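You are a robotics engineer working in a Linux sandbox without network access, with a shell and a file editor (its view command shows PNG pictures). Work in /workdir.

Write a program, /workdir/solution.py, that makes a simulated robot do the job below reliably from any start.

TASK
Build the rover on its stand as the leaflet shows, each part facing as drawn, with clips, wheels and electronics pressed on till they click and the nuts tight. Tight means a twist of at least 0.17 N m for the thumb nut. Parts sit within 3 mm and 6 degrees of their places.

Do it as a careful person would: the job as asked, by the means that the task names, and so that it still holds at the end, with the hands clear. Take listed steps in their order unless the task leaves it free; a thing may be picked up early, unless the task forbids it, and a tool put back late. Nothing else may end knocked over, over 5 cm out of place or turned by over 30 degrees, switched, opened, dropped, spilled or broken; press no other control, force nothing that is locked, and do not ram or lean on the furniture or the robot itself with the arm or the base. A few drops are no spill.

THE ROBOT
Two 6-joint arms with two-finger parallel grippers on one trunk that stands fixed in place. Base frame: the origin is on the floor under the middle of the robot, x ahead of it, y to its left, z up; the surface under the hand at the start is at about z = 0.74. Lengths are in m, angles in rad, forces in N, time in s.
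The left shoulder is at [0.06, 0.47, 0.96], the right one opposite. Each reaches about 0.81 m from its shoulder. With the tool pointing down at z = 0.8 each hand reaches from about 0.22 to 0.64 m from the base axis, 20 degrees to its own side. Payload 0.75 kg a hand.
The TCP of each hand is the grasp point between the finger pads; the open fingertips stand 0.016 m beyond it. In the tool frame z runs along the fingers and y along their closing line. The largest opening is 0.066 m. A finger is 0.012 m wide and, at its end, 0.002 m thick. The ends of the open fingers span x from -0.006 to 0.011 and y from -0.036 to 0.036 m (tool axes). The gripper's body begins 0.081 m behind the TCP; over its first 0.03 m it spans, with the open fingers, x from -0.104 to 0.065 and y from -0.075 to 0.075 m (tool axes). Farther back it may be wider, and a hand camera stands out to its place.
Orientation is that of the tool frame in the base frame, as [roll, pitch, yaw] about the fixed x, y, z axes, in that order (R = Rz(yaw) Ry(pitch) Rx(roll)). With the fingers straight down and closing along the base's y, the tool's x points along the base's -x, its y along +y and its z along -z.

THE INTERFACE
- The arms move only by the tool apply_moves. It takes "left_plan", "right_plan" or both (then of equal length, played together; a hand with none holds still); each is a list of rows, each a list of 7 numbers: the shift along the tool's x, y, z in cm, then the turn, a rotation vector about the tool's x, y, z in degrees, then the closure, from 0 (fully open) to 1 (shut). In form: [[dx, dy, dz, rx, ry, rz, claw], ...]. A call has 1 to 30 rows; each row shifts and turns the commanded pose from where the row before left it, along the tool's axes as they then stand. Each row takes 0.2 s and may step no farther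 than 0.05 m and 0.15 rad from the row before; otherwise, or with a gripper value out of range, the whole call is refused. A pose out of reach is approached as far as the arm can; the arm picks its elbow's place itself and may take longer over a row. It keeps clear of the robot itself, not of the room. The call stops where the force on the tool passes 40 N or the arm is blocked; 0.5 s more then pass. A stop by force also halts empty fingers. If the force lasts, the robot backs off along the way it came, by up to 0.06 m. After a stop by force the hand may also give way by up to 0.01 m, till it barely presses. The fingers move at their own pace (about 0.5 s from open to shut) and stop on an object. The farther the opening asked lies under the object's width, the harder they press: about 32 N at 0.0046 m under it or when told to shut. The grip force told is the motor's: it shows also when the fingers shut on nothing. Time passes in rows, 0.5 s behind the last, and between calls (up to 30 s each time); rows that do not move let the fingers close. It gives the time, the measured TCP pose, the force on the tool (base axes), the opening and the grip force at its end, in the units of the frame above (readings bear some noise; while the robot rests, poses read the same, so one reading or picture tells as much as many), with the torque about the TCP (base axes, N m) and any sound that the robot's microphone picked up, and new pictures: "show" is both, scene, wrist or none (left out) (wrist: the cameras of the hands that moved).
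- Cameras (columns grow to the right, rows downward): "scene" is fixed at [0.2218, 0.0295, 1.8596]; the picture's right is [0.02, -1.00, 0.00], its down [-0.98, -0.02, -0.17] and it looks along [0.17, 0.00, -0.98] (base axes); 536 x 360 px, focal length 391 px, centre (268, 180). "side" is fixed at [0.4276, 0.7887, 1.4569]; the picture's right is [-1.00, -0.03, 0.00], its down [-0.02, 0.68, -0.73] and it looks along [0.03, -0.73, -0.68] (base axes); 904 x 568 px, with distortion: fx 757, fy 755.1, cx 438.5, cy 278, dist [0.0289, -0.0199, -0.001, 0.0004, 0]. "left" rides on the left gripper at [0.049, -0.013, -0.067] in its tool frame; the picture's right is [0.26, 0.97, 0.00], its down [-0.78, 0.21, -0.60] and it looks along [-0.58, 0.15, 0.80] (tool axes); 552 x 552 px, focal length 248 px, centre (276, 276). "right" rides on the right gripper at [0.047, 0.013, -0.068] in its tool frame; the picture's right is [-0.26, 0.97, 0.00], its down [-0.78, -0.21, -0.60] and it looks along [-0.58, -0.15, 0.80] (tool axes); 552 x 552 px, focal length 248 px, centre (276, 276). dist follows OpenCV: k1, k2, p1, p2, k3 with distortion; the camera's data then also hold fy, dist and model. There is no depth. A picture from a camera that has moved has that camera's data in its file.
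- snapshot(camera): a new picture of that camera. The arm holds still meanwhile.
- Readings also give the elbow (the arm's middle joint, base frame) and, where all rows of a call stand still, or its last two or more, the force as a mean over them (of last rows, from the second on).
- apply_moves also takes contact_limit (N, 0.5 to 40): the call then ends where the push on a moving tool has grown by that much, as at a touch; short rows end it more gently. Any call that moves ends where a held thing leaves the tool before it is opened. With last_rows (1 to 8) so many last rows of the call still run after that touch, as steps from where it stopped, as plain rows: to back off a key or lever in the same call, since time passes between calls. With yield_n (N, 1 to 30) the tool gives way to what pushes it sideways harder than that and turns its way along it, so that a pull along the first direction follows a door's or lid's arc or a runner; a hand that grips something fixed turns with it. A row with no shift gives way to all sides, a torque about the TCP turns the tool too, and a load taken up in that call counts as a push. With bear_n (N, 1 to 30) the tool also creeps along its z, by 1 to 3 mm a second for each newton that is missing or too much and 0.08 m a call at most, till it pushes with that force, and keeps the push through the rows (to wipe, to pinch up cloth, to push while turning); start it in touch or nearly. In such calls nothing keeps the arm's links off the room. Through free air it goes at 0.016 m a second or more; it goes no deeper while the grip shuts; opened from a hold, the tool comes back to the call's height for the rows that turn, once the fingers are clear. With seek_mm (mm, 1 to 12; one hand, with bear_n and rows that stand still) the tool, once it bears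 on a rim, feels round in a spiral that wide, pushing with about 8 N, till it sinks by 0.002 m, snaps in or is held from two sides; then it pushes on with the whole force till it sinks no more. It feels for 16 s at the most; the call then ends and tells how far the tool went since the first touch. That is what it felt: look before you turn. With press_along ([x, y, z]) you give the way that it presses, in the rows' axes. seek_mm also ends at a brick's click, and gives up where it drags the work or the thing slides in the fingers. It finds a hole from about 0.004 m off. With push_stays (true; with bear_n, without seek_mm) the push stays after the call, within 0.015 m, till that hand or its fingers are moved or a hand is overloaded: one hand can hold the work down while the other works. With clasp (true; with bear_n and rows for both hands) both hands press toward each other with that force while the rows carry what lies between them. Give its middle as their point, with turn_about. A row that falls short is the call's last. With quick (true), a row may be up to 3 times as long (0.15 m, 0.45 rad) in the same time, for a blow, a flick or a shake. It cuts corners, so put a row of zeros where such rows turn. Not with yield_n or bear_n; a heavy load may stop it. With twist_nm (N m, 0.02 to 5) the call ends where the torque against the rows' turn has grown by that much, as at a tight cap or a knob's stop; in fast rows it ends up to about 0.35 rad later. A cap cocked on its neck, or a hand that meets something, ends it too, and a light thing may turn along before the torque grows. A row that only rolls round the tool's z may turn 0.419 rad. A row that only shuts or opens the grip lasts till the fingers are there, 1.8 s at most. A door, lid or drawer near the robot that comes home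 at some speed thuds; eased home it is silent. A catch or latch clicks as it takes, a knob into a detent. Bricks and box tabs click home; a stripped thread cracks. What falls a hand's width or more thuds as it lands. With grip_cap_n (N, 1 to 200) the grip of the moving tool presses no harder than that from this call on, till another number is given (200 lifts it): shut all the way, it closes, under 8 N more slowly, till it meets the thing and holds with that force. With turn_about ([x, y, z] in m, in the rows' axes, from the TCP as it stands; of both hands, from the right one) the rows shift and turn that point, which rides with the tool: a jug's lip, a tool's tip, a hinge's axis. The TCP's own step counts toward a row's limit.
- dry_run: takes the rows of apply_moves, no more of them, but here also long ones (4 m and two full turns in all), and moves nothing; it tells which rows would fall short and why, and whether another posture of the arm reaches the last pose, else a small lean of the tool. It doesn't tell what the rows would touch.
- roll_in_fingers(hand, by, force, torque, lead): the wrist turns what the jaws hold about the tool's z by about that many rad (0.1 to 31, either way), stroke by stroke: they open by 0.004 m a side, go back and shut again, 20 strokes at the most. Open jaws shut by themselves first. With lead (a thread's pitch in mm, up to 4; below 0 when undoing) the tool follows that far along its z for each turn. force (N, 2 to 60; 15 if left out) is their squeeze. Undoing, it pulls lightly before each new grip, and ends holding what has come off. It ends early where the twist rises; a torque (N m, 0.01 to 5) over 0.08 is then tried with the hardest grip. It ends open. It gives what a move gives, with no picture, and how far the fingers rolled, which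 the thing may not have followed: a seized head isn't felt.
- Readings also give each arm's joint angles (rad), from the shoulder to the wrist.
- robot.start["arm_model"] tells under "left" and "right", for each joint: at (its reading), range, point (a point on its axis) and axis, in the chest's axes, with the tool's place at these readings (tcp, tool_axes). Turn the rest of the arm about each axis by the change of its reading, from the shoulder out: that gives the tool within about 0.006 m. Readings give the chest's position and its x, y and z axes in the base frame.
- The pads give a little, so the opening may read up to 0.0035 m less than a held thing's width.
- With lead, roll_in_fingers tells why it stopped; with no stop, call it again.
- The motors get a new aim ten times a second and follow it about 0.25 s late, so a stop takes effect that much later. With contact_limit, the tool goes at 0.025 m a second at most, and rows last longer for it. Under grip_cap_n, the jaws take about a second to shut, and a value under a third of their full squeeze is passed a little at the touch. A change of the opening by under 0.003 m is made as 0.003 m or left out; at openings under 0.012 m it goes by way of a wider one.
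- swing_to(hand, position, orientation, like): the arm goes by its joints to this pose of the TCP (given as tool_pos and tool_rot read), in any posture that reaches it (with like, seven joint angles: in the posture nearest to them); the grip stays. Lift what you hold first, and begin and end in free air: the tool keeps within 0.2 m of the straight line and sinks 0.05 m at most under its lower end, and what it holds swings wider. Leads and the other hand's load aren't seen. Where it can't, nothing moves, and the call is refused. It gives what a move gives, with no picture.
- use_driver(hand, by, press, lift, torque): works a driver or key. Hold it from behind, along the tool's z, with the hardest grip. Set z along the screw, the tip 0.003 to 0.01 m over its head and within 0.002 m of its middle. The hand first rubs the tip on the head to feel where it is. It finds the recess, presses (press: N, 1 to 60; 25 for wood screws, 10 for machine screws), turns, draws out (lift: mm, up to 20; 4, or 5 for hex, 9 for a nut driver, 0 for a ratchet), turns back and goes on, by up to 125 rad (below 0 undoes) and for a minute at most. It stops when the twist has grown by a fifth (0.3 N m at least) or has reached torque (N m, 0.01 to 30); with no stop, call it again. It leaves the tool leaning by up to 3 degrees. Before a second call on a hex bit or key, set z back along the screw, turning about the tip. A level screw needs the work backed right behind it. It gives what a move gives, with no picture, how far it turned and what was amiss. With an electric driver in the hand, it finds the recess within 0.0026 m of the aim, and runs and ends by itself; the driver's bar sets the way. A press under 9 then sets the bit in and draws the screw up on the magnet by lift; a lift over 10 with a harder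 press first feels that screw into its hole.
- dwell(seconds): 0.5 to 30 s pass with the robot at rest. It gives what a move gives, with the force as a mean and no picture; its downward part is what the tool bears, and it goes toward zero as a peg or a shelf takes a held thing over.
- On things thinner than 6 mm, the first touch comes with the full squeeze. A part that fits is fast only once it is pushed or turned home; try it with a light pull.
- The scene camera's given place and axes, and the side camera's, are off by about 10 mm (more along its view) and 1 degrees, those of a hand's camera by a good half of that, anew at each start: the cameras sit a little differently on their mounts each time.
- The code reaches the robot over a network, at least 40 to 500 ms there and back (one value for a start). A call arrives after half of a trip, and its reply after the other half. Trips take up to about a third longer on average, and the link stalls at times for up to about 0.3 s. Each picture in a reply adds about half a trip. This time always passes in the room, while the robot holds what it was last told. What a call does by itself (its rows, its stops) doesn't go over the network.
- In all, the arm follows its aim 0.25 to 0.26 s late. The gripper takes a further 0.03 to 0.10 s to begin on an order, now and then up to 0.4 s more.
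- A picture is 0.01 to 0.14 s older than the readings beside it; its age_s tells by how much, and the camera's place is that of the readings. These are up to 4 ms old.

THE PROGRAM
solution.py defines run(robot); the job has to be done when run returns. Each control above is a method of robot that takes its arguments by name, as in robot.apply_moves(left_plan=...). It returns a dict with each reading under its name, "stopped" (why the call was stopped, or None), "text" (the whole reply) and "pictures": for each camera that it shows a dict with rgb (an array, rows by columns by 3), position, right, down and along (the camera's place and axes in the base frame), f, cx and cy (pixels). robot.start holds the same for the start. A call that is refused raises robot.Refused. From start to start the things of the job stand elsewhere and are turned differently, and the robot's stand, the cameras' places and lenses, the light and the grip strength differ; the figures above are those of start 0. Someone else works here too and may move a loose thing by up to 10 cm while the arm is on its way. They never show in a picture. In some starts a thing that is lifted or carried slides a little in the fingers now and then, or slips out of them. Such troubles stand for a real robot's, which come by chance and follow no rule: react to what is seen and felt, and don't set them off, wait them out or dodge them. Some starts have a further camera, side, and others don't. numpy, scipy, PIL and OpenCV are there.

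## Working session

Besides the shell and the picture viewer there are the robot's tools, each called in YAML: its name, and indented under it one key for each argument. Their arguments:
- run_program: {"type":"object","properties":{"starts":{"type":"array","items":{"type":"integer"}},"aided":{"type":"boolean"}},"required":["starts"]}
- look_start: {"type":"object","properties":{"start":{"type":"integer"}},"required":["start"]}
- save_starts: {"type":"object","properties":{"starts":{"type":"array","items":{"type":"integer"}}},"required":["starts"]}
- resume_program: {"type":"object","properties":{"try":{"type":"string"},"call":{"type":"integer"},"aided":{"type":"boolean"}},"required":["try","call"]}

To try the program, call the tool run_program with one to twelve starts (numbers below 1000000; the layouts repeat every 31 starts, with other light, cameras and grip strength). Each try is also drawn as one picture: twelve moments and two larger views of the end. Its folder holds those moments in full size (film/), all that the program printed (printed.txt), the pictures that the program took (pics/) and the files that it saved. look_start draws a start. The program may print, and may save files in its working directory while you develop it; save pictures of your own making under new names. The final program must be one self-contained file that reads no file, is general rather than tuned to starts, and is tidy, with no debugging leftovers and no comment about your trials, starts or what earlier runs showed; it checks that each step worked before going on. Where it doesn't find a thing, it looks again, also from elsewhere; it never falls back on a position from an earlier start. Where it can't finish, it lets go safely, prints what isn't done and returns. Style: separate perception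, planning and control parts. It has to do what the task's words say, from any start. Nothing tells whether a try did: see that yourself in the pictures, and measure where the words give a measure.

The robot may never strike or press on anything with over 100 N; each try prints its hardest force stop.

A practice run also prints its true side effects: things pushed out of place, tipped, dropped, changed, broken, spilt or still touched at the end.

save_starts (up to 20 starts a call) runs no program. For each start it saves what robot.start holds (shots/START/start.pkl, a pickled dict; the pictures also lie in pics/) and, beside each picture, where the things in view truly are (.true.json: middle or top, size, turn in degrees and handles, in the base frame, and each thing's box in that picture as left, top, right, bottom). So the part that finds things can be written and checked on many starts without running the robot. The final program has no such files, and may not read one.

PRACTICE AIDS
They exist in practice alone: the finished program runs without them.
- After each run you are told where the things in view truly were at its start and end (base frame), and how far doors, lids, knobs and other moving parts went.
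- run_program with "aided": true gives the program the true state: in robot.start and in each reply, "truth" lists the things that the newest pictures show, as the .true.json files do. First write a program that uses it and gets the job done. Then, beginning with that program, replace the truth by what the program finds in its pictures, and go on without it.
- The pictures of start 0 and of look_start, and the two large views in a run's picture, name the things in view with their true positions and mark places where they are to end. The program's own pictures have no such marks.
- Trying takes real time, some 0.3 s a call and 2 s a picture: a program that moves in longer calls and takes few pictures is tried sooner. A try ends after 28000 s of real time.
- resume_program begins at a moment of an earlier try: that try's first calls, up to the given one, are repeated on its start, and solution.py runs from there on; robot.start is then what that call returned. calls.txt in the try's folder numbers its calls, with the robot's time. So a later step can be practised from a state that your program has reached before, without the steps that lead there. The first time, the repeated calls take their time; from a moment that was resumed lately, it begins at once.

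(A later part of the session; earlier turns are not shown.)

run_program:
  starts: [200,201,202,203,204,205,206,207,208,209,210,211]

```text
start 200: the program ran to its end; ended at 1300 s after 442 calls; force stops 0; side effects: none; picture: runs/045_start200/film.png
truly, at the start (base frame, m): rover chassis middle [0.424, 0.156, 0.784], turned -84.0 degrees; upper deck middle [0.423, -0.257, 0.768], turned -103.0 degrees; rover battery middle [0.549, -0.057, 0.75], turned 106.0 degrees; rover motor middle [0.276, 0.041, 0.751], turned 4.0 degrees; rover motor middle [0.299, -0.112, 0.751], turned 163.0 degrees; tall spacer middle [0.299, 0.266, 0.761], turned 26.0 degrees; tall spacer middle [0.527, 0.275, 0.761], turned 155.0 degrees; tall spacer middle [0.402, 0.067, 0.761], turned 107.0 degrees; tall spacer middle [0.516, 0.363, 0.761], turned 46.0 degrees; rover wheel middle [0.233, 0.282, 0.776], turned 170.0 degrees; motor clip middle [0.571, 0.077, 0.748], turned -41.0 degrees; rover wheel middle [0.264, -0.292, 0.776], turned -9.0 degrees; motor clip middle [0.503, -0.146, 0.748], turned 150.0 degrees; thumb nut middle [0.423, -0.129, 0.746], turned -146.0 degrees; thumb nut middle [0.533, -0.378, 0.746], turned 13.0 degrees; thumb nut middle [0.594, -0.352, 0.746], turned -84.0 degrees
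truly, at the end (base frame, m): rover chassis middle [0.425, -0.05, 0.804], turned -90.0 degrees; upper deck middle [0.423, -0.257, 0.768], turned -103.0 degrees; rover battery middle [0.388, -0.049, 0.794], turned -90.0 degrees; rover motor middle [0.45, -0.002, 0.795], turned 115.0 degrees; rover motor middle [0.452, -0.097, 0.795], turned 98.0 degrees; tall spacer middle [0.299, 0.266, 0.761], turned 26.0 degrees; tall spacer middle [0.527, 0.275, 0.761], turned 155.0 degrees; tall spacer middle [0.388, 0.089, 0.746], turned -125.0 degrees; tall spacer middle [0.516, 0.363, 0.761], turned 46.0 degrees; rover wheel middle [0.233, 0.282, 0.776], turned 170.0 degrees; motor clip middle [0.447, -0.011, 0.803], turned 89.0 degrees; rover wheel middle [0.264, -0.292, 0.776], turned -9.0 degrees; motor clip middle [0.833, 0.321, 0.756], turned -172.0 degrees; thumb nut middle [0.501, -0.435, 0.746], turned 172.0 degrees; thumb nut middle [0.533, -0.378, 0.746], turned 13.0 degrees; thumb nut middle [0.594, -0.352, 0.746], turned -84.0 degrees
Trouble: the arm was stopped on its way
Trouble: the arm was stopped on its way
Trouble: the arm was stopped on its way
Trouble: the motor is not where it was
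Trouble: the arm was stopped on its way
Trouble: the arm was stopped on its way
Trouble: no clip could be brought to its seat
Trouble: no clip could be brought to its seat
Trouble: no clip could be brought to its seat
Trouble: no clip could be brought to its seat
Trouble: no clip could be brought to its seat
Not done: clip, clip, wheel, wheel, spacer, spacer, spacer, spacer, upper deck, thumb nut, thumb nut, thumb nut, thumb nut, board, beacon, sensor

start 201: the program ran to its end; ended at 446 s after 89 calls; force stops 0; side effects: none; picture: runs/045_start201/film.png
truly, at the start (base frame, m): rover chassis middle [0.451, 0.219, 0.784], turned -91.0 degrees; upper deck middle [0.581, -0.305, 0.756], turned 119.0 degrees; rover battery middle [0.537, 0.394, 0.75], turned 57.0 degrees; rover motor middle [0.253, 0.086, 0.751], turned -4.0 degrees; rover motor middle [0.302, -0.023, 0.751], turned -164.0 degrees; tall spacer middle [0.319, 0.12, 0.761], turned -69.0 degrees; tall spacer middle [0.325, 0.423, 0.761], turned 12.0 degrees; tall spacer middle [0.519, -0.002, 0.761], turned -92.0 degrees; tall spacer middle [0.4, 0.131, 0.761], turned 104.0 degrees; rover wheel middle [0.238, 0.389, 0.776], turned -161.0 degrees; motor clip middle [0.244, 0.328, 0.748], turned -92.0 degrees; rover wheel middle [0.245, -0.28, 0.776], turned -20.0 degrees; motor clip middle [0.395, -0.038, 0.748], turned -101.0 degrees; thumb nut middle [0.327, -0.217, 0.746], turned 37.0 degrees; thumb nut middle [0.596, -0.087, 0.746], turned -45.0 degrees; thumb nut middle [0.328, -0.358, 0.746], turned -6.0 degrees
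truly, at the end (base frame, m): rover chassis middle [0.451, 0.219, 0.784], turned -91.0 degrees; upper deck middle [0.581, -0.305, 0.756], turned 119.0 degrees; rover battery middle [0.537, 0.394, 0.75], turned 57.0 degrees; rover motor middle [0.253, 0.086, 0.751], turned -4.0 degrees; rover motor middle [0.302, -0.023, 0.751], turned -164.0 degrees; tall spacer middle [0.319, 0.12, 0.761], turned -69.0 degrees; tall spacer middle [0.325, 0.423, 0.761], turned 12.0 degrees; tall spacer middle [0.438, -0.028, 0.746], turned 162.0 degrees; tall spacer middle [0.4, 0.131, 0.761], turned 104.0 degrees; rover wheel middle [0.238, 0.389, 0.776], turned -161.0 degrees; motor clip middle [0.244, 0.328, 0.748], turned -92.0 degrees; rover wheel middle [0.245, -0.28, 0.776], turned -20.0 degrees; motor clip middle [0.395, -0.038, 0.748], turned -101.0 degrees; thumb nut middle [0.327, -0.217, 0.746], turned 37.0 degrees; thumb nut middle [0.596, -0.087, 0.746], turned -45.0 degrees; thumb nut middle [0.328, -0.358, 0.746], turned -6.0 degrees
Trouble: the arm was stopped on its way
Trouble: there was no way to put the spacer aside
Trouble: there was no way to put the spacer aside
Trouble: there was no way to put the spacer aside
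Trouble: there was no way to put the spacer aside
Trouble: there was no way to put the spacer aside
Trouble: there was no way to put the spacer aside
Not done: chassis, battery, motor, motor, clip, clip, wheel, wheel, spacer, spacer, spacer, spacer, upper deck, thumb nut, thumb nut, thumb nut, thumb nut, board, beacon, sensor

start 202: the program ran to its end; ended at 4702 s after 1653 calls; force stops 0; side effects: rover nut is still touched; picture: runs/045_start202/film.png
truly, at the start (base frame, m): rover chassis middle [0.409, 0.321, 0.784], turned -85.0 degrees; upper deck middle [0.52, -0.231, 0.763], turned -173.0 degrees; rover battery middle [0.301, 0.512, 0.75], turned -120.0 degrees; rover motor middle [0.281, 0.214, 0.751], turned 33.0 degrees; rover motor middle [0.29, 0.12, 0.751], turned -163.0 degrees; tall spacer middle [0.543, 0.402, 0.761], turned 174.0 degrees; tall spacer middle [0.506, 0.191, 0.761], turned 176.0 degrees; tall spacer middle [0.544, 0.077, 0.761], turned 42.0 degrees; tall spacer middle [0.485, 0.498, 0.769], turned 52.0 degrees; rover wheel middle [0.3, 0.433, 0.776], turned -178.0 degrees; motor clip middle [0.279, 0.35, 0.748], turned -18.0 degrees; rover wheel middle [0.242, -0.122, 0.776], turned -7.0 degrees; motor clip middle [0.553, 0.191, 0.748], turned 125.0 degrees; thumb nut middle [0.34, -0.108, 0.746], turned 11.0 degrees; thumb nut middle [0.311, 0.047, 0.746], turned -80.0 degrees; thumb nut middle [0.466, -0.39, 0.746], turned 25.0 degrees
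truly, at the end (base frame, m): rover chassis middle [0.425, 0.1, 0.804], turned -91.0 degrees; upper deck middle [0.425, 0.1, 0.842], turned -90.0 degrees; rover battery middle [0.387, 0.101, 0.794], turned 89.0 degrees; rover motor middle [0.451, 0.148, 0.795], turned 90.0 degrees; rover motor middle [0.45, 0.052, 0.795], turned 89.0 degrees; tall spacer middle [0.353, 0.063, 0.805], turned 127.0 degrees; tall spacer middle [0.354, 0.14, 0.805], turned -143.0 degrees; tall spacer middle [0.498, 0.057, 0.805], turned 12.0 degrees; tall spacer middle [0.499, 0.143, 0.805], turned -174.0 degrees; rover wheel middle [0.474, 0.168, 0.795], turned 175.0 degrees; motor clip middle [0.448, 0.139, 0.802], turned 89.0 degrees; rover wheel middle [0.473, 0.031, 0.795], turned 178.0 degrees; motor clip middle [0.446, 0.061, 0.802], turned 89.0 degrees; thumb nut middle [0.353, 0.063, 0.836], turned 42.0 degrees; thumb nut middle [0.499, 0.143, 0.836], turned 60.0 degrees; thumb nut middle [0.498, 0.057, 0.836], turned -175.0 degrees
Trouble: the arm was stopped on its way
Trouble: the arm was stopped on its way
Trouble: the arm was stopped on its way
Trouble: the arm was stopped on its way
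Trouble: the arm was stopped on its way
Trouble: the arm was stopped on its way
Trouble: no thumb nut could be brought to its seat
Trouble: no thumb nut could be brought to its seat
Trouble: no thumb nut could be brought to its seat
Trouble: no thumb nut could be brought to its seat
Trouble: no thumb nut could be brought to its seat
Trouble: no thumb nut could be brought to its seat
Not done: thumb nut, board, beacon, sensor

start 203: the program ran to its end; ended at 5221 s after 1858 calls; force stops 0; side effects: none; picture: runs/045_start203/film.png
truly, at the start (base frame, m): rover chassis middle [0.498, 0.128, 0.784], turned -92.0 degrees; upper deck middle [0.579, -0.226, 0.768], turned 18.0 degrees; rover battery middle [0.344, 0.064, 0.75], turned 2.0 degrees; rover motor middle [0.351, -0.111, 0.751], turned 1.0 degrees; rover motor middle [0.448, -0.209, 0.751], turned 124.0 degrees; tall spacer middle [0.618, 0.377, 0.761], turned -171.0 degrees; tall spacer middle [0.459, -0.034, 0.761], turned -20.0 degrees; tall spacer middle [0.466, 0.03, 0.761], turned -92.0 degrees; tall spacer middle [0.657, 0.154, 0.769], turned 55.0 degrees; rover wheel middle [0.471, 0.312, 0.776], turned -157.0 degrees; motor clip middle [0.361, 0.186, 0.748], turned 133.0 degrees; rover wheel middle [0.374, -0.444, 0.776], turned 18.0 degrees; motor clip middle [0.392, -0.373, 0.748], turned 87.0 degrees; thumb nut middle [0.48, -0.579, 0.746], turned -167.0 degrees; thumb nut middle [0.76, -0.487, 0.746], turned -48.0 degrees; thumb nut middle [0.469, -0.322, 0.746], turned -134.0 degrees
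truly, at the end (base frame, m): rover chassis middle [0.524, -0.1, 0.804], turned -90.0 degrees; upper deck middle [0.524, -0.1, 0.842], turned -90.0 degrees; rover battery middle [0.486, -0.1, 0.794], turned -90.0 degrees; rover motor middle [0.55, -0.052, 0.795], turned 90.0 degrees; rover motor middle [0.55, -0.147, 0.795], turned 89.0 degrees; tall spacer middle [0.453, -0.061, 0.805], turned 37.0 degrees; tall spacer middle [0.453, -0.137, 0.805], turned 53.0 degrees; tall spacer middle [0.597, -0.143, 0.805], turned -101.0 degrees; tall spacer middle [0.598, -0.057, 0.805], turned 0.0 degrees; rover wheel middle [0.573, -0.168, 0.795], turned -54.0 degrees; motor clip middle [0.547, -0.061, 0.802], turned 90.0 degrees; rover wheel middle [0.574, -0.032, 0.794], turned -3.0 degrees; motor clip middle [0.547, -0.138, 0.802], turned 89.0 degrees; thumb nut middle [0.597, -0.143, 0.836], turned 51.0 degrees; thumb nut middle [0.453, -0.137, 0.836], turned 84.0 degrees; thumb nut middle [0.466, -0.088, 0.843], turned -94.0 degrees
Trouble: the arm was stopped on its way
Trouble: the arm was stopped on its way
Trouble: the arm was stopped on its way
Trouble: the open fingers meet something
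Trouble: the arm was stopped on its way
Trouble: no thumb nut could be brought to its seat
Trouble: no thumb nut could be brought to its seat
Trouble: no thumb nut could be brought to its seat
Trouble: no thumb nut could be brought to its seat
Trouble: no thumb nut could be brought to its seat
Trouble: no thumb nut could be brought to its seat
Not done: thumb nut, board, beacon, sensor

start 204: the program ran to its end; ended at 7337 s after 2385 calls; force stops 0; side effects: none; picture: runs/045_start204/film.png
truly, at the start (base frame, m): rover chassis middle [0.442, 0.24, 0.784], turned -89.0 degrees; upper deck middle [0.622, -0.288, 0.763], turned -16.0 degrees; rover battery middle [0.522, 0.122, 0.75], turned 35.0 degrees; rover motor middle [0.329, 0.135, 0.751], turned 18.0 degrees; rover motor middle [0.363, -0.01, 0.751], turned 132.0 degrees; tall spacer middle [0.25, 0.175, 0.761], turned -144.0 degrees; tall spacer middle [0.37, 0.319, 0.761], turned -111.0 degrees; tall spacer middle [0.565, 0.294, 0.761], turned 101.0 degrees; tall spacer middle [0.309, 0.419, 0.761], turned -141.0 degrees; rover wheel middle [0.243, 0.282, 0.776], turned 163.0 degrees; motor clip middle [0.315, 0.321, 0.748], turned 96.0 degrees; rover wheel middle [0.235, -0.307, 0.776], turned -17.0 degrees; motor clip middle [0.539, -0.018, 0.748], turned 100.0 degrees; thumb nut middle [0.453, -0.283, 0.746], turned 18.0 degrees; thumb nut middle [0.674, -0.334, 0.747], turned -135.0 degrees; thumb nut middle [0.325, -0.155, 0.746], turned -119.0 degrees
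truly, at the end (base frame, m): rover chassis middle [0.424, 0.05, 0.804], turned -90.0 degrees; upper deck middle [0.425, 0.051, 0.842], turned -90.0 degrees; rover battery middle [0.386, 0.05, 0.794], turned -90.0 degrees; rover motor middle [0.45, 0.098, 0.795], turned 90.0 degrees; rover motor middle [0.449, 0.003, 0.795], turned 89.0 degrees; tall spacer middle [0.497, 0.008, 0.805], turned 25.0 degrees; tall spacer middle [0.353, 0.089, 0.805], turned -146.0 degrees; tall spacer middle [0.352, 0.013, 0.805], turned -92.0 degrees; tall spacer middle [0.498, 0.093, 0.805], turned -20.0 degrees; rover wheel middle [0.473, 0.118, 0.795], turned 176.0 degrees; motor clip middle [0.447, 0.089, 0.802], turned 90.0 degrees; rover wheel middle [0.473, -0.018, 0.795], turned 177.0 degrees; motor clip middle [0.446, 0.012, 0.802], turned 89.0 degrees; thumb nut middle [0.352, 0.013, 0.836], turned -100.0 degrees; thumb nut middle [0.385, 0.0, 0.836], turned -35.0 degrees; thumb nut middle [0.498, 0.093, 0.836], turned -145.0 degrees
Trouble: the arm was stopped on its way
Trouble: the arm was stopped on its way
Trouble: the arm was stopped on its way
Trouble: the motor does not go home in its seat
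Trouble: the arm was stopped on its way
Trouble: the arm was stopped on its way
Trouble: the wheel does not go home in its seat
Trouble: the arm was stopped on its way
Trouble: the thumb nut does not go home in its seat
Trouble: the thumb nut has shifted in the fingers
Trouble: no thumb nut could be brought to its seat
Trouble: no thumb nut could be brought to its seat
Trouble: no thumb nut could be brought to its seat
Trouble: no thumb nut could be brought to its seat
Trouble: no thumb nut could be brought to its seat
Trouble: no thumb nut could be brought to its seat
Trouble: no thumb nut could be brought to its seat
Not done: thumb nut, board, beacon, sensor

start 205: the program ran to its end; ended at 4882 s after 1872 calls; force stops 0; side effects: none; picture: runs/045_start205/film.png
truly, at the start (base frame, m): rover chassis middle [0.529, 0.221, 0.784], turned -96.0 degrees; upper deck middle [0.482, -0.126, 0.768], turned -123.0 degrees; rover battery middle [0.513, 0.474, 0.75], turned -95.0 degrees; rover motor middle [0.29, 0.1, 0.751], turned 32.0 degrees; rover motor middle [0.317, -0.028, 0.751], turned 122.0 degrees; tall spacer middle [0.307, 0.442, 0.761], turned -177.0 degrees; tall spacer middle [0.464, 0.336, 0.761], turned 115.0 degrees; tall spacer middle [0.574, 0.39, 0.769], turned 32.0 degrees; tall spacer middle [0.397, 0.077, 0.761], turned 152.0 degrees; rover wheel middle [0.374, 0.281, 0.776], turned 165.0 degrees; motor clip middle [0.292, 0.177, 0.748], turned 57.0 degrees; rover wheel middle [0.32, -0.31, 0.776], turned 11.0 degrees; motor clip middle [0.438, 0.121, 0.748], turned -105.0 degrees; thumb nut middle [0.637, -0.326, 0.746], turned 29.0 degrees; thumb nut middle [0.325, -0.41, 0.746], turned -48.0 degrees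; thumb nut middle [0.541, -0.338, 0.746], turned 4.0 degrees
truly, at the end (base frame, m): rover chassis middle [0.474, 0.0, 0.804], turned -90.0 degrees; upper deck middle [0.474, 0.0, 0.842], turned -90.0 degrees; rover battery middle [0.437, -0.001, 0.794], turned 90.0 degrees; rover motor middle [0.5, 0.048, 0.795], turned 91.0 degrees; rover motor middle [0.5, -0.048, 0.795], turned 90.0 degrees; tall spacer middle [0.402, 0.038, 0.805], turned -71.0 degrees; tall spacer middle [0.547, -0.043, 0.805], turned -95.0 degrees; tall spacer middle [0.547, 0.043, 0.805], turned -157.0 degrees; tall spacer middle [0.403, -0.039, 0.805], turned 96.0 degrees; rover wheel middle [0.524, 0.068, 0.795], turned 174.0 degrees; motor clip middle [0.497, -0.039, 0.802], turned 91.0 degrees; rover wheel middle [0.523, -0.068, 0.794], turned 6.0 degrees; motor clip middle [0.496, 0.039, 0.802], turned 91.0 degrees; thumb nut middle [0.402, 0.038, 0.836], turned -128.0 degrees; thumb nut middle [0.403, -0.038, 0.836], turned 160.0 degrees; thumb nut middle [0.547, 0.043, 0.836], turned 118.0 degrees
Trouble: the arm was stopped on its way
Trouble: the arm was stopped on its way
Trouble: the arm was stopped on its way
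Trouble: the arm was stopped on its way
Trouble: no sensor could be brought to its seat
Trouble: no sensor could be brought to its seat
Trouble: no sensor could be brought to its seat
Trouble: no sensor could be brought to its seat
Trouble: no sensor could be brought to its seat
Trouble: no sensor could be brought to its seat
Not done: sensor

start 206: the program ran to its end; ended at 3237 s after 984 calls; force stops 0; side effects: none; picture: runs/045_start206/film.png
truly, at the start (base frame, m): rover chassis middle [0.413, 0.266, 0.784], turned -97.0 degrees; upper deck middle [0.494, -0.1, 0.765], turned 163.0 degrees; rover battery middle [0.397, 0.505, 0.75], turned 27.0 degrees; rover motor middle [0.268, 0.139, 0.751], turned -12.0 degrees; rover motor middle [0.252, -0.008, 0.751], turned 144.0 degrees; tall spacer middle [0.236, 0.449, 0.761], turned -106.0 degrees; tall spacer middle [0.527, 0.041, 0.761], turned -171.0 degrees; tall spacer middle [0.572, 0.386, 0.761], turned 38.0 degrees; tall spacer middle [0.468, 0.132, 0.761], turned -139.0 degrees; rover wheel middle [0.26, 0.268, 0.776], turned -167.0 degrees; motor clip middle [0.337, 0.07, 0.748], turned 8.0 degrees; rover wheel middle [0.262, -0.288, 0.776], turned 2.0 degrees; motor clip middle [0.546, 0.109, 0.748], turned 15.0 degrees; thumb nut middle [0.602, -0.21, 0.746], turned 92.0 degrees; thumb nut middle [0.332, -0.285, 0.746], turned -47.0 degrees; thumb nut middle [0.378, -0.436, 0.746], turned 63.0 degrees
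truly, at the end (base frame, m): rover chassis middle [0.425, 0.05, 0.804], turned -90.0 degrees; upper deck middle [0.473, -0.338, 0.756], turned -180.0 degrees; rover battery middle [0.388, 0.049, 0.794], turned -90.0 degrees; rover motor middle [0.447, 0.048, 0.795], turned 6.0 degrees; rover motor middle [0.451, 0.097, 0.795], turned 106.0 degrees; tall spacer middle [0.236, 0.449, 0.761], turned -106.0 degrees; tall spacer middle [0.527, 0.041, 0.761], turned -171.0 degrees; tall spacer middle [0.572, 0.386, 0.761], turned 38.0 degrees; tall spacer middle [0.313, 0.002, 0.761], turned -153.0 degrees; rover wheel middle [0.26, 0.268, 0.776], turned -167.0 degrees; motor clip middle [0.322, -0.069, 0.748], turned 60.0 degrees; rover wheel middle [0.262, -0.288, 0.776], turned 2.0 degrees; motor clip middle [0.546, 0.109, 0.748], turned 15.0 degrees; thumb nut middle [0.602, -0.21, 0.746], turned 92.0 degrees; thumb nut middle [0.332, -0.285, 0.746], turned -47.0 degrees; thumb nut middle [0.378, -0.436, 0.746], turned 63.0 degrees
Trouble: the arm was stopped on its way
Trouble: the arm was stopped on its way
Trouble: the arm was stopped on its way
Trouble: the arm was stopped on its way
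Trouble: the arm was stopped on its way
Trouble: the motor has shifted in the fingers
Trouble: no motor could be brought to its seat
Trouble: no motor could be brought to its seat
Trouble: no motor could be brought to its seat
Trouble: no motor could be brought to its seat
Trouble: no motor could be brought to its seat
Trouble: no motor could be brought to its seat
Trouble: no motor could be brought to its seat
Not done: motor, clip, clip, wheel, wheel, spacer, spacer, spacer, spacer, upper deck, thumb nut, thumb nut, thumb nut, thumb nut, board, beacon, sensor

start 207: the program ran to its end; ended at 3950 s after 1163 calls; force stops 1, the hardest at 41 N; side effects: none; picture: runs/045_start207/film.png
truly, at the start (base frame, m): rover chassis middle [0.482, 0.261, 0.784], turned -108.0 degrees; upper deck middle [0.582, -0.05, 0.767], turned 20.0 degrees; rover battery middle [0.374, 0.576, 0.75], turned 84.0 degrees; rover motor middle [0.297, 0.229, 0.751], turned 6.0 degrees; rover motor middle [0.395, 0.037, 0.751], turned 150.0 degrees; tall spacer middle [0.55, 0.586, 0.761], turned -58.0 degrees; tall spacer middle [0.662, 0.384, 0.761], turned 68.0 degrees; tall spacer middle [0.567, 0.419, 0.761], turned -156.0 degrees; tall spacer middle [0.716, 0.359, 0.761], turned 123.0 degrees; rover wheel middle [0.316, 0.443, 0.776], turned 179.0 degrees; motor clip middle [0.372, 0.378, 0.748], turned 166.0 degrees; rover wheel middle [0.359, -0.243, 0.776], turned 16.0 degrees; motor clip middle [0.365, -0.113, 0.748], turned -74.0 degrees; thumb nut middle [0.678, -0.246, 0.746], turned -129.0 degrees; thumb nut middle [0.33, -0.173, 0.746], turned -33.0 degrees; thumb nut middle [0.368, -0.061, 0.746], turned 126.0 degrees
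truly, at the end (base frame, m): rover chassis middle [0.475, 0.099, 0.804], turned -89.0 degrees; upper deck middle [0.476, 0.099, 0.842], turned -89.0 degrees; rover battery middle [0.438, 0.099, 0.794], turned -89.0 degrees; rover motor middle [0.501, 0.147, 0.795], turned 91.0 degrees; tall spacer middle [0.403, 0.136, 0.805], turned -117.0 degrees; tall spacer middle [0.548, 0.143, 0.805], turned 23.0 degrees; tall spacer middle [0.404, 0.061, 0.805], turned 167.0 degrees; tall spacer middle [0.55, 0.058, 0.805], turned 11.0 degrees; rover wheel middle [0.524, 0.168, 0.795], turned 98.0 degrees; rover wheel middle [0.526, 0.032, 0.795], turned 2.0 degrees; thumb nut middle [0.678, -0.246, 0.746], turned -129.0 degrees; thumb nut middle [0.33, -0.173, 0.746], turned -33.0 degrees; thumb nut middle [0.368, -0.061, 0.746], turned 126.0 degrees; thumb nut middle [0.275, -0.34, 0.746], turned -36.0 degrees; control board middle [0.283, 0.119, 0.746], turned 141.0 degrees; signal beacon middle [0.385, -0.004, 0.751], turned 117.0 degrees
Trouble: the arm was stopped on its way
Trouble: the arm was stopped on its way
Trouble: the arm was stopped on its way
Trouble: no upper deck could be brought to its seat
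Trouble: no upper deck could be brought to its seat
Trouble: no upper deck could be brought to its seat
Trouble: no upper deck could be brought to its seat
Trouble: no upper deck could be brought to its seat
Not done: upper deck, thumb nut, thumb nut, thumb nut, thumb nut, board, beacon, sensor

start 208: the program ran to its end; ended at 3058 s after 1252 calls; force stops 0; side effects: none; picture: runs/045_start208/film.png
truly, at the start (base frame, m): rover chassis middle [0.5, 0.122, 0.784], turned -92.0 degrees; upper deck middle [0.479, -0.251, 0.768], turned -177.0 degrees; rover battery middle [0.338, 0.205, 0.75], turned 78.0 degrees; rover motor middle [0.248, -0.016, 0.751], turned 20.0 degrees; rover motor middle [0.248, -0.093, 0.751], turned 147.0 degrees; tall spacer middle [0.354, 0.038, 0.761], turned 118.0 degrees; tall spacer middle [0.223, 0.245, 0.761], turned -6.0 degrees; tall spacer middle [0.513, 0.337, 0.761], turned 180.0 degrees; tall spacer middle [0.288, 0.245, 0.761], turned 103.0 degrees; rover wheel middle [0.327, 0.299, 0.776], turned 159.0 degrees; motor clip middle [0.524, -0.109, 0.748], turned -93.0 degrees; rover wheel middle [0.246, -0.312, 0.776], turned -25.0 degrees; motor clip middle [0.27, -0.232, 0.748], turned 147.0 degrees; thumb nut middle [0.563, -0.176, 0.746], turned 86.0 degrees; thumb nut middle [0.649, -0.295, 0.746], turned -33.0 degrees; thumb nut middle [0.581, -0.425, 0.746], turned 157.0 degrees
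truly, at the end (base frame, m): rover chassis middle [0.424, -0.05, 0.804], turned -90.0 degrees; upper deck middle [0.424, -0.05, 0.842], turned -90.0 degrees; rover battery middle [0.387, -0.049, 0.794], turned -91.0 degrees; rover motor middle [0.451, -0.002, 0.795], turned 90.0 degrees; rover motor middle [0.449, -0.098, 0.795], turned 89.0 degrees; tall spacer middle [0.497, -0.094, 0.805], turned 102.0 degrees; tall spacer middle [0.353, -0.011, 0.805], turned 171.0 degrees; tall spacer middle [0.498, -0.007, 0.805], turned -51.0 degrees; tall spacer middle [0.353, -0.087, 0.805], turned -75.0 degrees; rover wheel middle [0.475, 0.018, 0.795], turned 0.0 degrees; motor clip middle [0.447, -0.011, 0.802], turned 90.0 degrees; rover wheel middle [0.472, -0.119, 0.794], turned 4.0 degrees; motor clip middle [0.446, -0.089, 0.802], turned 88.0 degrees; thumb nut middle [0.498, -0.007, 0.836], turned 75.0 degrees; thumb nut middle [0.353, -0.011, 0.836], turned -130.0 degrees; thumb nut middle [0.352, -0.087, 0.836], turned -168.0 degrees
Trouble: the arm was stopped on its way
Trouble: the arm was stopped on its way
Trouble: the arm was stopped on its way
Trouble: the arm was stopped on its way
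Trouble: the board is not where it was
The rover is built.

start 209: the program ran to its end; ended at 2799 s after 1097 calls; force stops 0; side effects: none; picture: runs/045_start209/film.png
truly, at the start (base frame, m): rover chassis middle [0.357, 0.157, 0.784], turned -92.0 degrees; upper deck middle [0.465, -0.215, 0.767], turned 112.0 degrees; rover battery middle [0.28, -0.018, 0.75], turned 21.0 degrees; rover motor middle [0.238, 0.063, 0.751], turned 23.0 degrees; rover motor middle [0.25, -0.149, 0.751], turned 148.0 degrees; tall spacer middle [0.612, 0.25, 0.761], turned -140.0 degrees; tall spacer middle [0.487, 0.151, 0.761], turned -4.0 degrees; tall spacer middle [0.547, 0.078, 0.761], turned 103.0 degrees; tall spacer middle [0.33, 0.336, 0.761], turned 149.0 degrees; rover wheel middle [0.258, 0.294, 0.776], turned -171.0 degrees; motor clip middle [0.335, 0.048, 0.748], turned -112.0 degrees; rover wheel middle [0.267, -0.266, 0.776], turned 30.0 degrees; motor clip middle [0.235, -0.394, 0.748], turned 174.0 degrees; thumb nut middle [0.568, -0.437, 0.746], turned -140.0 degrees; thumb nut middle [0.614, -0.351, 0.746], turned 77.0 degrees; thumb nut middle [0.457, -0.41, 0.746], turned 39.0 degrees
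truly, at the end (base frame, m): rover chassis middle [0.425, -0.05, 0.804], turned -90.0 degrees; upper deck middle [0.425, -0.05, 0.842], turned -91.0 degrees; rover battery middle [0.388, -0.05, 0.794], turned 90.0 degrees; rover motor middle [0.452, -0.002, 0.795], turned 90.0 degrees; rover motor middle [0.45, -0.098, 0.795], turned 89.0 degrees; tall spacer middle [0.354, -0.011, 0.805], turned 22.0 degrees; tall spacer middle [0.499, -0.007, 0.805], turned 79.0 degrees; tall spacer middle [0.498, -0.093, 0.805], turned 120.0 degrees; tall spacer middle [0.353, -0.087, 0.805], turned 115.0 degrees; rover wheel middle [0.475, 0.018, 0.795], turned 174.0 degrees; motor clip middle [0.448, -0.011, 0.802], turned 90.0 degrees; rover wheel middle [0.473, -0.118, 0.794], turned 8.0 degrees; motor clip middle [0.447, -0.089, 0.802], turned 89.0 degrees; thumb nut middle [0.353, -0.087, 0.836], turned -95.0 degrees; thumb nut middle [0.649, -0.224, 0.748], turned -77.0 degrees; thumb nut middle [0.499, -0.007, 0.836], turned 165.0 degrees
Trouble: the arm was stopped on its way
Trouble: the arm was stopped on its way
Trouble: no spacer could be brought to its seat
Trouble: the arm was stopped on its way
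Trouble: the arm was stopped on its way
Trouble: the arm was stopped on its way
Trouble: no thumb nut could be brought to its seat
Trouble: no thumb nut could be brought to its seat
Trouble: no thumb nut could be brought to its seat
Trouble: no thumb nut could be brought to its seat
Trouble: no thumb nut could be brought to its seat
Trouble: no thumb nut could be brought to its seat
Trouble: no thumb nut could be brought to its seat
Not done: thumb nut, board, beacon, sensor

start 210: the program ran to its end; ended at 3702 s after 1160 calls; force stops 1, the hardest at 40 N; side effects: none; picture: runs/045_start210/film.png
truly, at the start (base frame, m): rover chassis middle [0.517, 0.25, 0.784], turned -94.0 degrees; upper deck middle [0.566, -0.063, 0.768], turned -101.0 degrees; rover battery middle [0.489, 0.595, 0.75], turned 26.0 degrees; rover motor middle [0.342, 0.155, 0.751], turned 9.0 degrees; rover motor middle [0.366, 0.007, 0.751], turned -164.0 degrees; tall spacer middle [0.579, 0.358, 0.761], turned 119.0 degrees; tall spacer middle [0.318, 0.312, 0.761], turned -142.0 degrees; tall spacer middle [0.664, 0.303, 0.761], turned -118.0 degrees; tall spacer middle [0.662, 0.146, 0.761], turned 41.0 degrees; rover wheel middle [0.406, 0.367, 0.776], turned 178.0 degrees; motor clip middle [0.422, -0.156, 0.748], turned 114.0 degrees; rover wheel middle [0.341, -0.231, 0.776], turned -16.0 degrees; motor clip middle [0.316, 0.245, 0.748], turned -101.0 degrees; thumb nut middle [0.419, 0.082, 0.746], turned 145.0 degrees; thumb nut middle [0.479, -0.365, 0.746], turned 144.0 degrees; thumb nut middle [0.561, -0.266, 0.746], turned -160.0 degrees
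truly, at the end (base frame, m): rover chassis middle [0.525, 0.1, 0.804], turned -90.0 degrees; upper deck middle [0.371, 0.03, 0.756], turned 1.0 degrees; rover battery middle [0.488, 0.1, 0.794], turned 91.0 degrees; rover motor middle [0.551, 0.148, 0.795], turned 91.0 degrees; rover motor middle [0.552, 0.053, 0.795], turned 91.0 degrees; tall spacer middle [0.599, 0.143, 0.805], turned -172.0 degrees; tall spacer middle [0.453, 0.137, 0.805], turned -154.0 degrees; tall spacer middle [0.454, 0.061, 0.805], turned 166.0 degrees; tall spacer middle [0.599, 0.058, 0.805], turned 7.0 degrees; rover wheel middle [0.576, 0.033, 0.795], turned -179.0 degrees; motor clip middle [0.547, 0.139, 0.802], turned -90.0 degrees; rover wheel middle [0.574, 0.168, 0.795], turned -178.0 degrees; motor clip middle [0.548, 0.061, 0.802], turned 92.0 degrees; thumb nut middle [0.38, 0.275, 0.746], turned 157.0 degrees; thumb nut middle [0.479, -0.365, 0.746], turned 144.0 degrees; thumb nut middle [0.561, -0.266, 0.746], turned -160.0 degrees
Trouble: the board is not where it was
Trouble: the arm was stopped on its way
Trouble: the arm was stopped on its way
Trouble: the arm was stopped
Trouble: the arm was stopped on its way
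Trouble: the arm was stopped on its way
Trouble: the open fingers meet something
Trouble: the open fingers meet something
Trouble: the arm was stopped on its way
Trouble: no spacer could be brought to its seat
Trouble: no spacer could be brought to its seat
Trouble: no spacer could be brought to its seat
Trouble: no spacer could be brought to its seat
Trouble: no spacer could be brought to its seat
Trouble: no spacer could be brought to its seat
Not done: spacer, upper deck, thumb nut, thumb nut, thumb nut, thumb nut, board, beacon, sensor

start 211: the program ran to its end; ended at 4865 s after 1539 calls; force stops 0; side effects: none; picture: runs/045_start211/film.png
truly, at the start (base frame, m): rover chassis middle [0.435, 0.302, 0.784], turned -112.0 degrees; upper deck middle [0.411, -0.104, 0.768], turned -94.0 degrees; rover battery middle [0.283, 0.291, 0.75], turned -134.0 degrees; rover motor middle [0.241, 0.209, 0.751], turned 22.0 degrees; rover motor middle [0.329, 0.056, 0.751], turned -179.0 degrees; tall spacer middle [0.345, 0.473, 0.761], turned 130.0 degrees; tall spacer middle [0.576, 0.16, 0.761], turned -2.0 degrees; tall spacer middle [0.575, 0.35, 0.761], turned -86.0 degrees; tall spacer middle [0.309, 0.396, 0.761], turned -34.0 degrees; rover wheel middle [0.281, 0.461, 0.776], turned 144.0 degrees; motor clip middle [0.347, 0.176, 0.748], turned -101.0 degrees; rover wheel middle [0.311, -0.276, 0.776], turned 1.0 degrees; motor clip middle [0.252, -0.213, 0.748], turned -63.0 degrees; thumb nut middle [0.471, -0.249, 0.746], turned -6.0 degrees; thumb nut middle [0.537, -0.01, 0.746], turned -118.0 degrees; thumb nut middle [0.58, -0.3, 0.746], turned -102.0 degrees
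truly, at the end (base frame, m): rover chassis middle [0.425, 0.1, 0.804], turned -90.0 degrees; upper deck middle [0.425, 0.1, 0.842], turned -90.0 degrees; rover battery middle [0.387, 0.1, 0.794], turned 90.0 degrees; rover motor middle [0.45, 0.148, 0.795], turned 91.0 degrees; rover motor middle [0.451, 0.053, 0.795], turned 90.0 degrees; tall spacer middle [0.497, 0.143, 0.805], turned -109.0 degrees; tall spacer middle [0.499, 0.057, 0.805], turned -79.0 degrees; tall spacer middle [0.353, 0.062, 0.805], turned 22.0 degrees; tall spacer middle [0.353, 0.138, 0.805], turned -68.0 degrees; rover wheel middle [0.474, 0.168, 0.795], turned 175.0 degrees; motor clip middle [0.447, 0.062, 0.802], turned 91.0 degrees; rover wheel middle [0.474, 0.033, 0.795], turned 2.0 degrees; motor clip middle [0.447, 0.139, 0.802], turned 91.0 degrees; thumb nut middle [0.353, 0.061, 0.836], turned 40.0 degrees; thumb nut middle [0.113, 0.122, 0.052], turned -24.0 degrees; thumb nut middle [0.498, 0.144, 0.836], turned -22.0 degrees
Trouble: the arm was stopped on its way
Trouble: the arm was stopped on its way
Trouble: no thumb nut could be brought to its seat
Trouble: the thumb nut is not where it was
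Trouble: no thumb nut could be brought to its seat
Trouble: no thumb nut could be brought to its seat
Trouble: no thumb nut could be brought to its seat
Trouble: no thumb nut could be brought to its seat
Not done: thumb nut, board, beacon, sensor
```

```bash
cd /workdir; for d in runs/045_*; do echo "${d#runs/045_start}: $(grep -a 'DROPPED\|left the tool\|] found' $d/log.txt | awk '{n=substr($1,2)+0} /DROPPED|left the tool/{s=1} s{print}' | sed -E 's/ [0-9]+s cpu[0-9]+\]/]/; s/  +/ /g; s/DROPPED/D/; s/found/f/; s/thumb //; s/upper //; s/STOPPED.*/REALDROP/; s/\.[0-9]*( |\])/\1/g; s/ of /\//; s/ at / /; s/\[ /[/g' | head -16 | tr '\n' ';')"; done
```

```text
200: [58] D motor 4/13 [272 -59 806];[65] f motor 0 [292 -103 752];[92] D chassis 10/14 [423 -52 838];[101] f chassis 0 [421 47 775];[101] f deck rest 0 [428 158 746];[139] D battery 1/25 [548 -78 891];[147] f battery 0 [542 -56 749];[192] f motor 0 [317 75 751 ];[192] f spacer 0 [384 87 746];[283] D clip 21/29 [445 -12 988];[317] D clip 23/25 [446 -11 850];[351] f clip 0 [829 320 753];[424] f clip 0 [829 320 752];[428] f clip 0 [829 320 752];[432] f clip 0 [829 320 752];[436] f clip 0 [829 320 752];
201: [55] D spacer 11/27 [389 -34 828];[63] f spacer 0 [435 -26 746];[67] f spacer 0 [435 -26 746];[71] f spacer 0 [434 -26 745];[75] f spacer 0 [433 -25 745];[79] f spacer 0 [435 -26 746];[83] f spacer 0 [435 -26 746];[87] f spacer 0 [433 -25 745 ];
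202: [107] D battery 22/29 [388 104 914];[141] f battery 0 [290 300 758];[237] D motor 4/16 [327 63 892];[245] f motor 0 [257 81 750];[423] D wheel 3/14 [324 -71 873];[431] f wheel 0 [247 -121 775];[441] D wheel 12/14 [480 13 830];[451] f wheel 0 [508 11 771 ];[516] D spacer 8/27 [369 20 879];[524] f spacer 0 [350 14 745];[1102] D nut 13/28 [374 52 906];
203: [92] D spacer 16/25 [419 -254 838];[100] f spacer 0 [427 -303 746];[439] D spacer 4/18 [644 147 866];[447] f deck rest 0 [493 130 747];[516] f spacer 0 [624 313 746 ];[552] D deck 12/49 [621 -368 858];[560] f deck 0 [611 -399 766];[564] f beacon 0 [560 -389 751];[1300] D nut 17/21 [449 -61 892];
204: [107] D battery 19/23 [306 198 784];[198] f battery 0 [357 165 750];[256] D motor 14/24 [418 15 906];[264] f motor 0 [418 -64 757];[270] f sensor 0 [317 -97 755];[279] D motor 3/22 [412 -88 856];[287] f motor 0 [418 -66 758];[555] D wheel 8/18 [408 -135 917];[588] f wheel 0 [322 -270 771 ];[598] D wheel 5/15 [423 -139 881];[632] f wheel 0 [331 -269 772];[1303] D nut 36/40 [352 12 889];
205: [305] D spacer 41/48 [548 -41 947];[312] f deck rest 0 [513 -157 746];[347] D spacer 11/25 [527 232 900];[355] f spacer 0 [496 102 745];[355] f spacer 0 [481 316 745];[711] D nut 2/17 [635 -175 833];[719] f nut 0 [600 -328 746];[1302] D sensor 16/31 [367 51 916];
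206: [54] D deck 5/14 [510 -260 832];[62] f deck 0 [497 -94 764];[121] D chassis 4/14 [444 158 853];[129] f chassis 0 [413 265 784];[160] D battery 17/24 [387 48 913];[168] f battery 0 [483 130 750 ];[216] D motor 4/15 [330 97 892];[225] f motor 0 [266 135 750 ];[234] D motor 11/15 [448 90 847];
207: [420] D spacer 13/21 [558 151 933];[477] f spacer 0 [634 352 746];[596] f spacer 0 [558 580 760];[633] D deck 17/19 [471 95 895];
208: [90] D clip 7/19 [429 -139 819];[98] f clip 0 [503 -122 747];[107] D clip 13/17 [306 -156 777];[114] f clip 0 [297 -197 748];[343] D wheel 7/13 [469 38 870];[351] f wheel 0 [450 32 771];[362] D wheel 4/17 [359 10 930];[370] f wheel 0 [429 41 771];[1134] f board 0 [441 -652 746];
209: [371] D spacer 5/28 [387 274 852];[379] f deck rest 0 [365 156 746];[379] f spacer 0 [352 341 745];[389] D spacer 29/47 [540 59 946];[397] f spacer 0 [518 102 746 ];[467] f spacer 0 [270 79 745];[504] D deck 20/22 [419 -50 892];[537] f deck 0 [259 28 756 ];[718] D nut 9/40 [619 -247 815];[726] f nut 0 [654 -223 743];[939] D nut 6/16 [445 -158 885];[947] f nut 0 [532 -283 746];
210: [130] D chassis 1/12 [525 240 844];[139] f chassis 0 [516 244 784];[139] f deck rest 0 [573 -64 745];[170] D battery 5/20 [569 343 845];[178] f battery 0 [541 498 754];[289] f clip 0 [390 175 758 ];[361] D wheel 10/14 [573 189 837];[370] f wheel 0 [532 288 752 ];[381] D wheel 5/37 [355 -197 864];[389] f wheel 0 [341 -234 775 ];[589] D spacer 11/13 [457 139 901];
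211: [718] D nut 6/19 [531 -9 846];[726] f deck rest 0 [457 -118 745];[726] f nut 0 [521 -143 746];[969] D nut 13/15 [349 136 873];[1163] f nut 0 [232 -634 750];
```

```bash
cd /workdir && ls && wc -l src/*.py && cat build.sh && ls runs | tail -30
```

```text
build.sh
dev
pics
res.py
res.sh
runs
shots
solution.py
src
start0
stocks
tmp
   215 src/a_geometry.py
   276 src/b_models.py
   118 src/b_zrobot.py
   384 src/c_vision.py
   327 src/d_map.py
   247 src/e_finder.py
   150 src/f_planning.py
   287 src/f_transfer.py
   226 src/g_control.py
   167 src/h_job.py
   369 src/i_handling.py
   197 src/j_build.py
  2963 total
#!/bin/bash
# build.sh TAIL  -> dev build ; build.sh -> final build
cd /workdir
if [ -n "$1" ]; then cat src/*.py dev/head.py "$@" > solution.py; else cat src/*.py | grep -v '  #D$' > solution.py; fi
python3 -c "import ast;ast.parse(open('solution.py').read())"
042_start71
042_start72
042_start75
042_start90
042_start92
043_start101
043_start103
043_start104
043_start105
043_start106
043_start112
043_start116
043_start121
043_start93
043_start95
043_start96
043_start99
044_start104
045_start200
045_start201
045_start202
045_start203
045_start204
045_start205
045_start206
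045_start207
045_start208
045_start209
045_start210
045_start211
```

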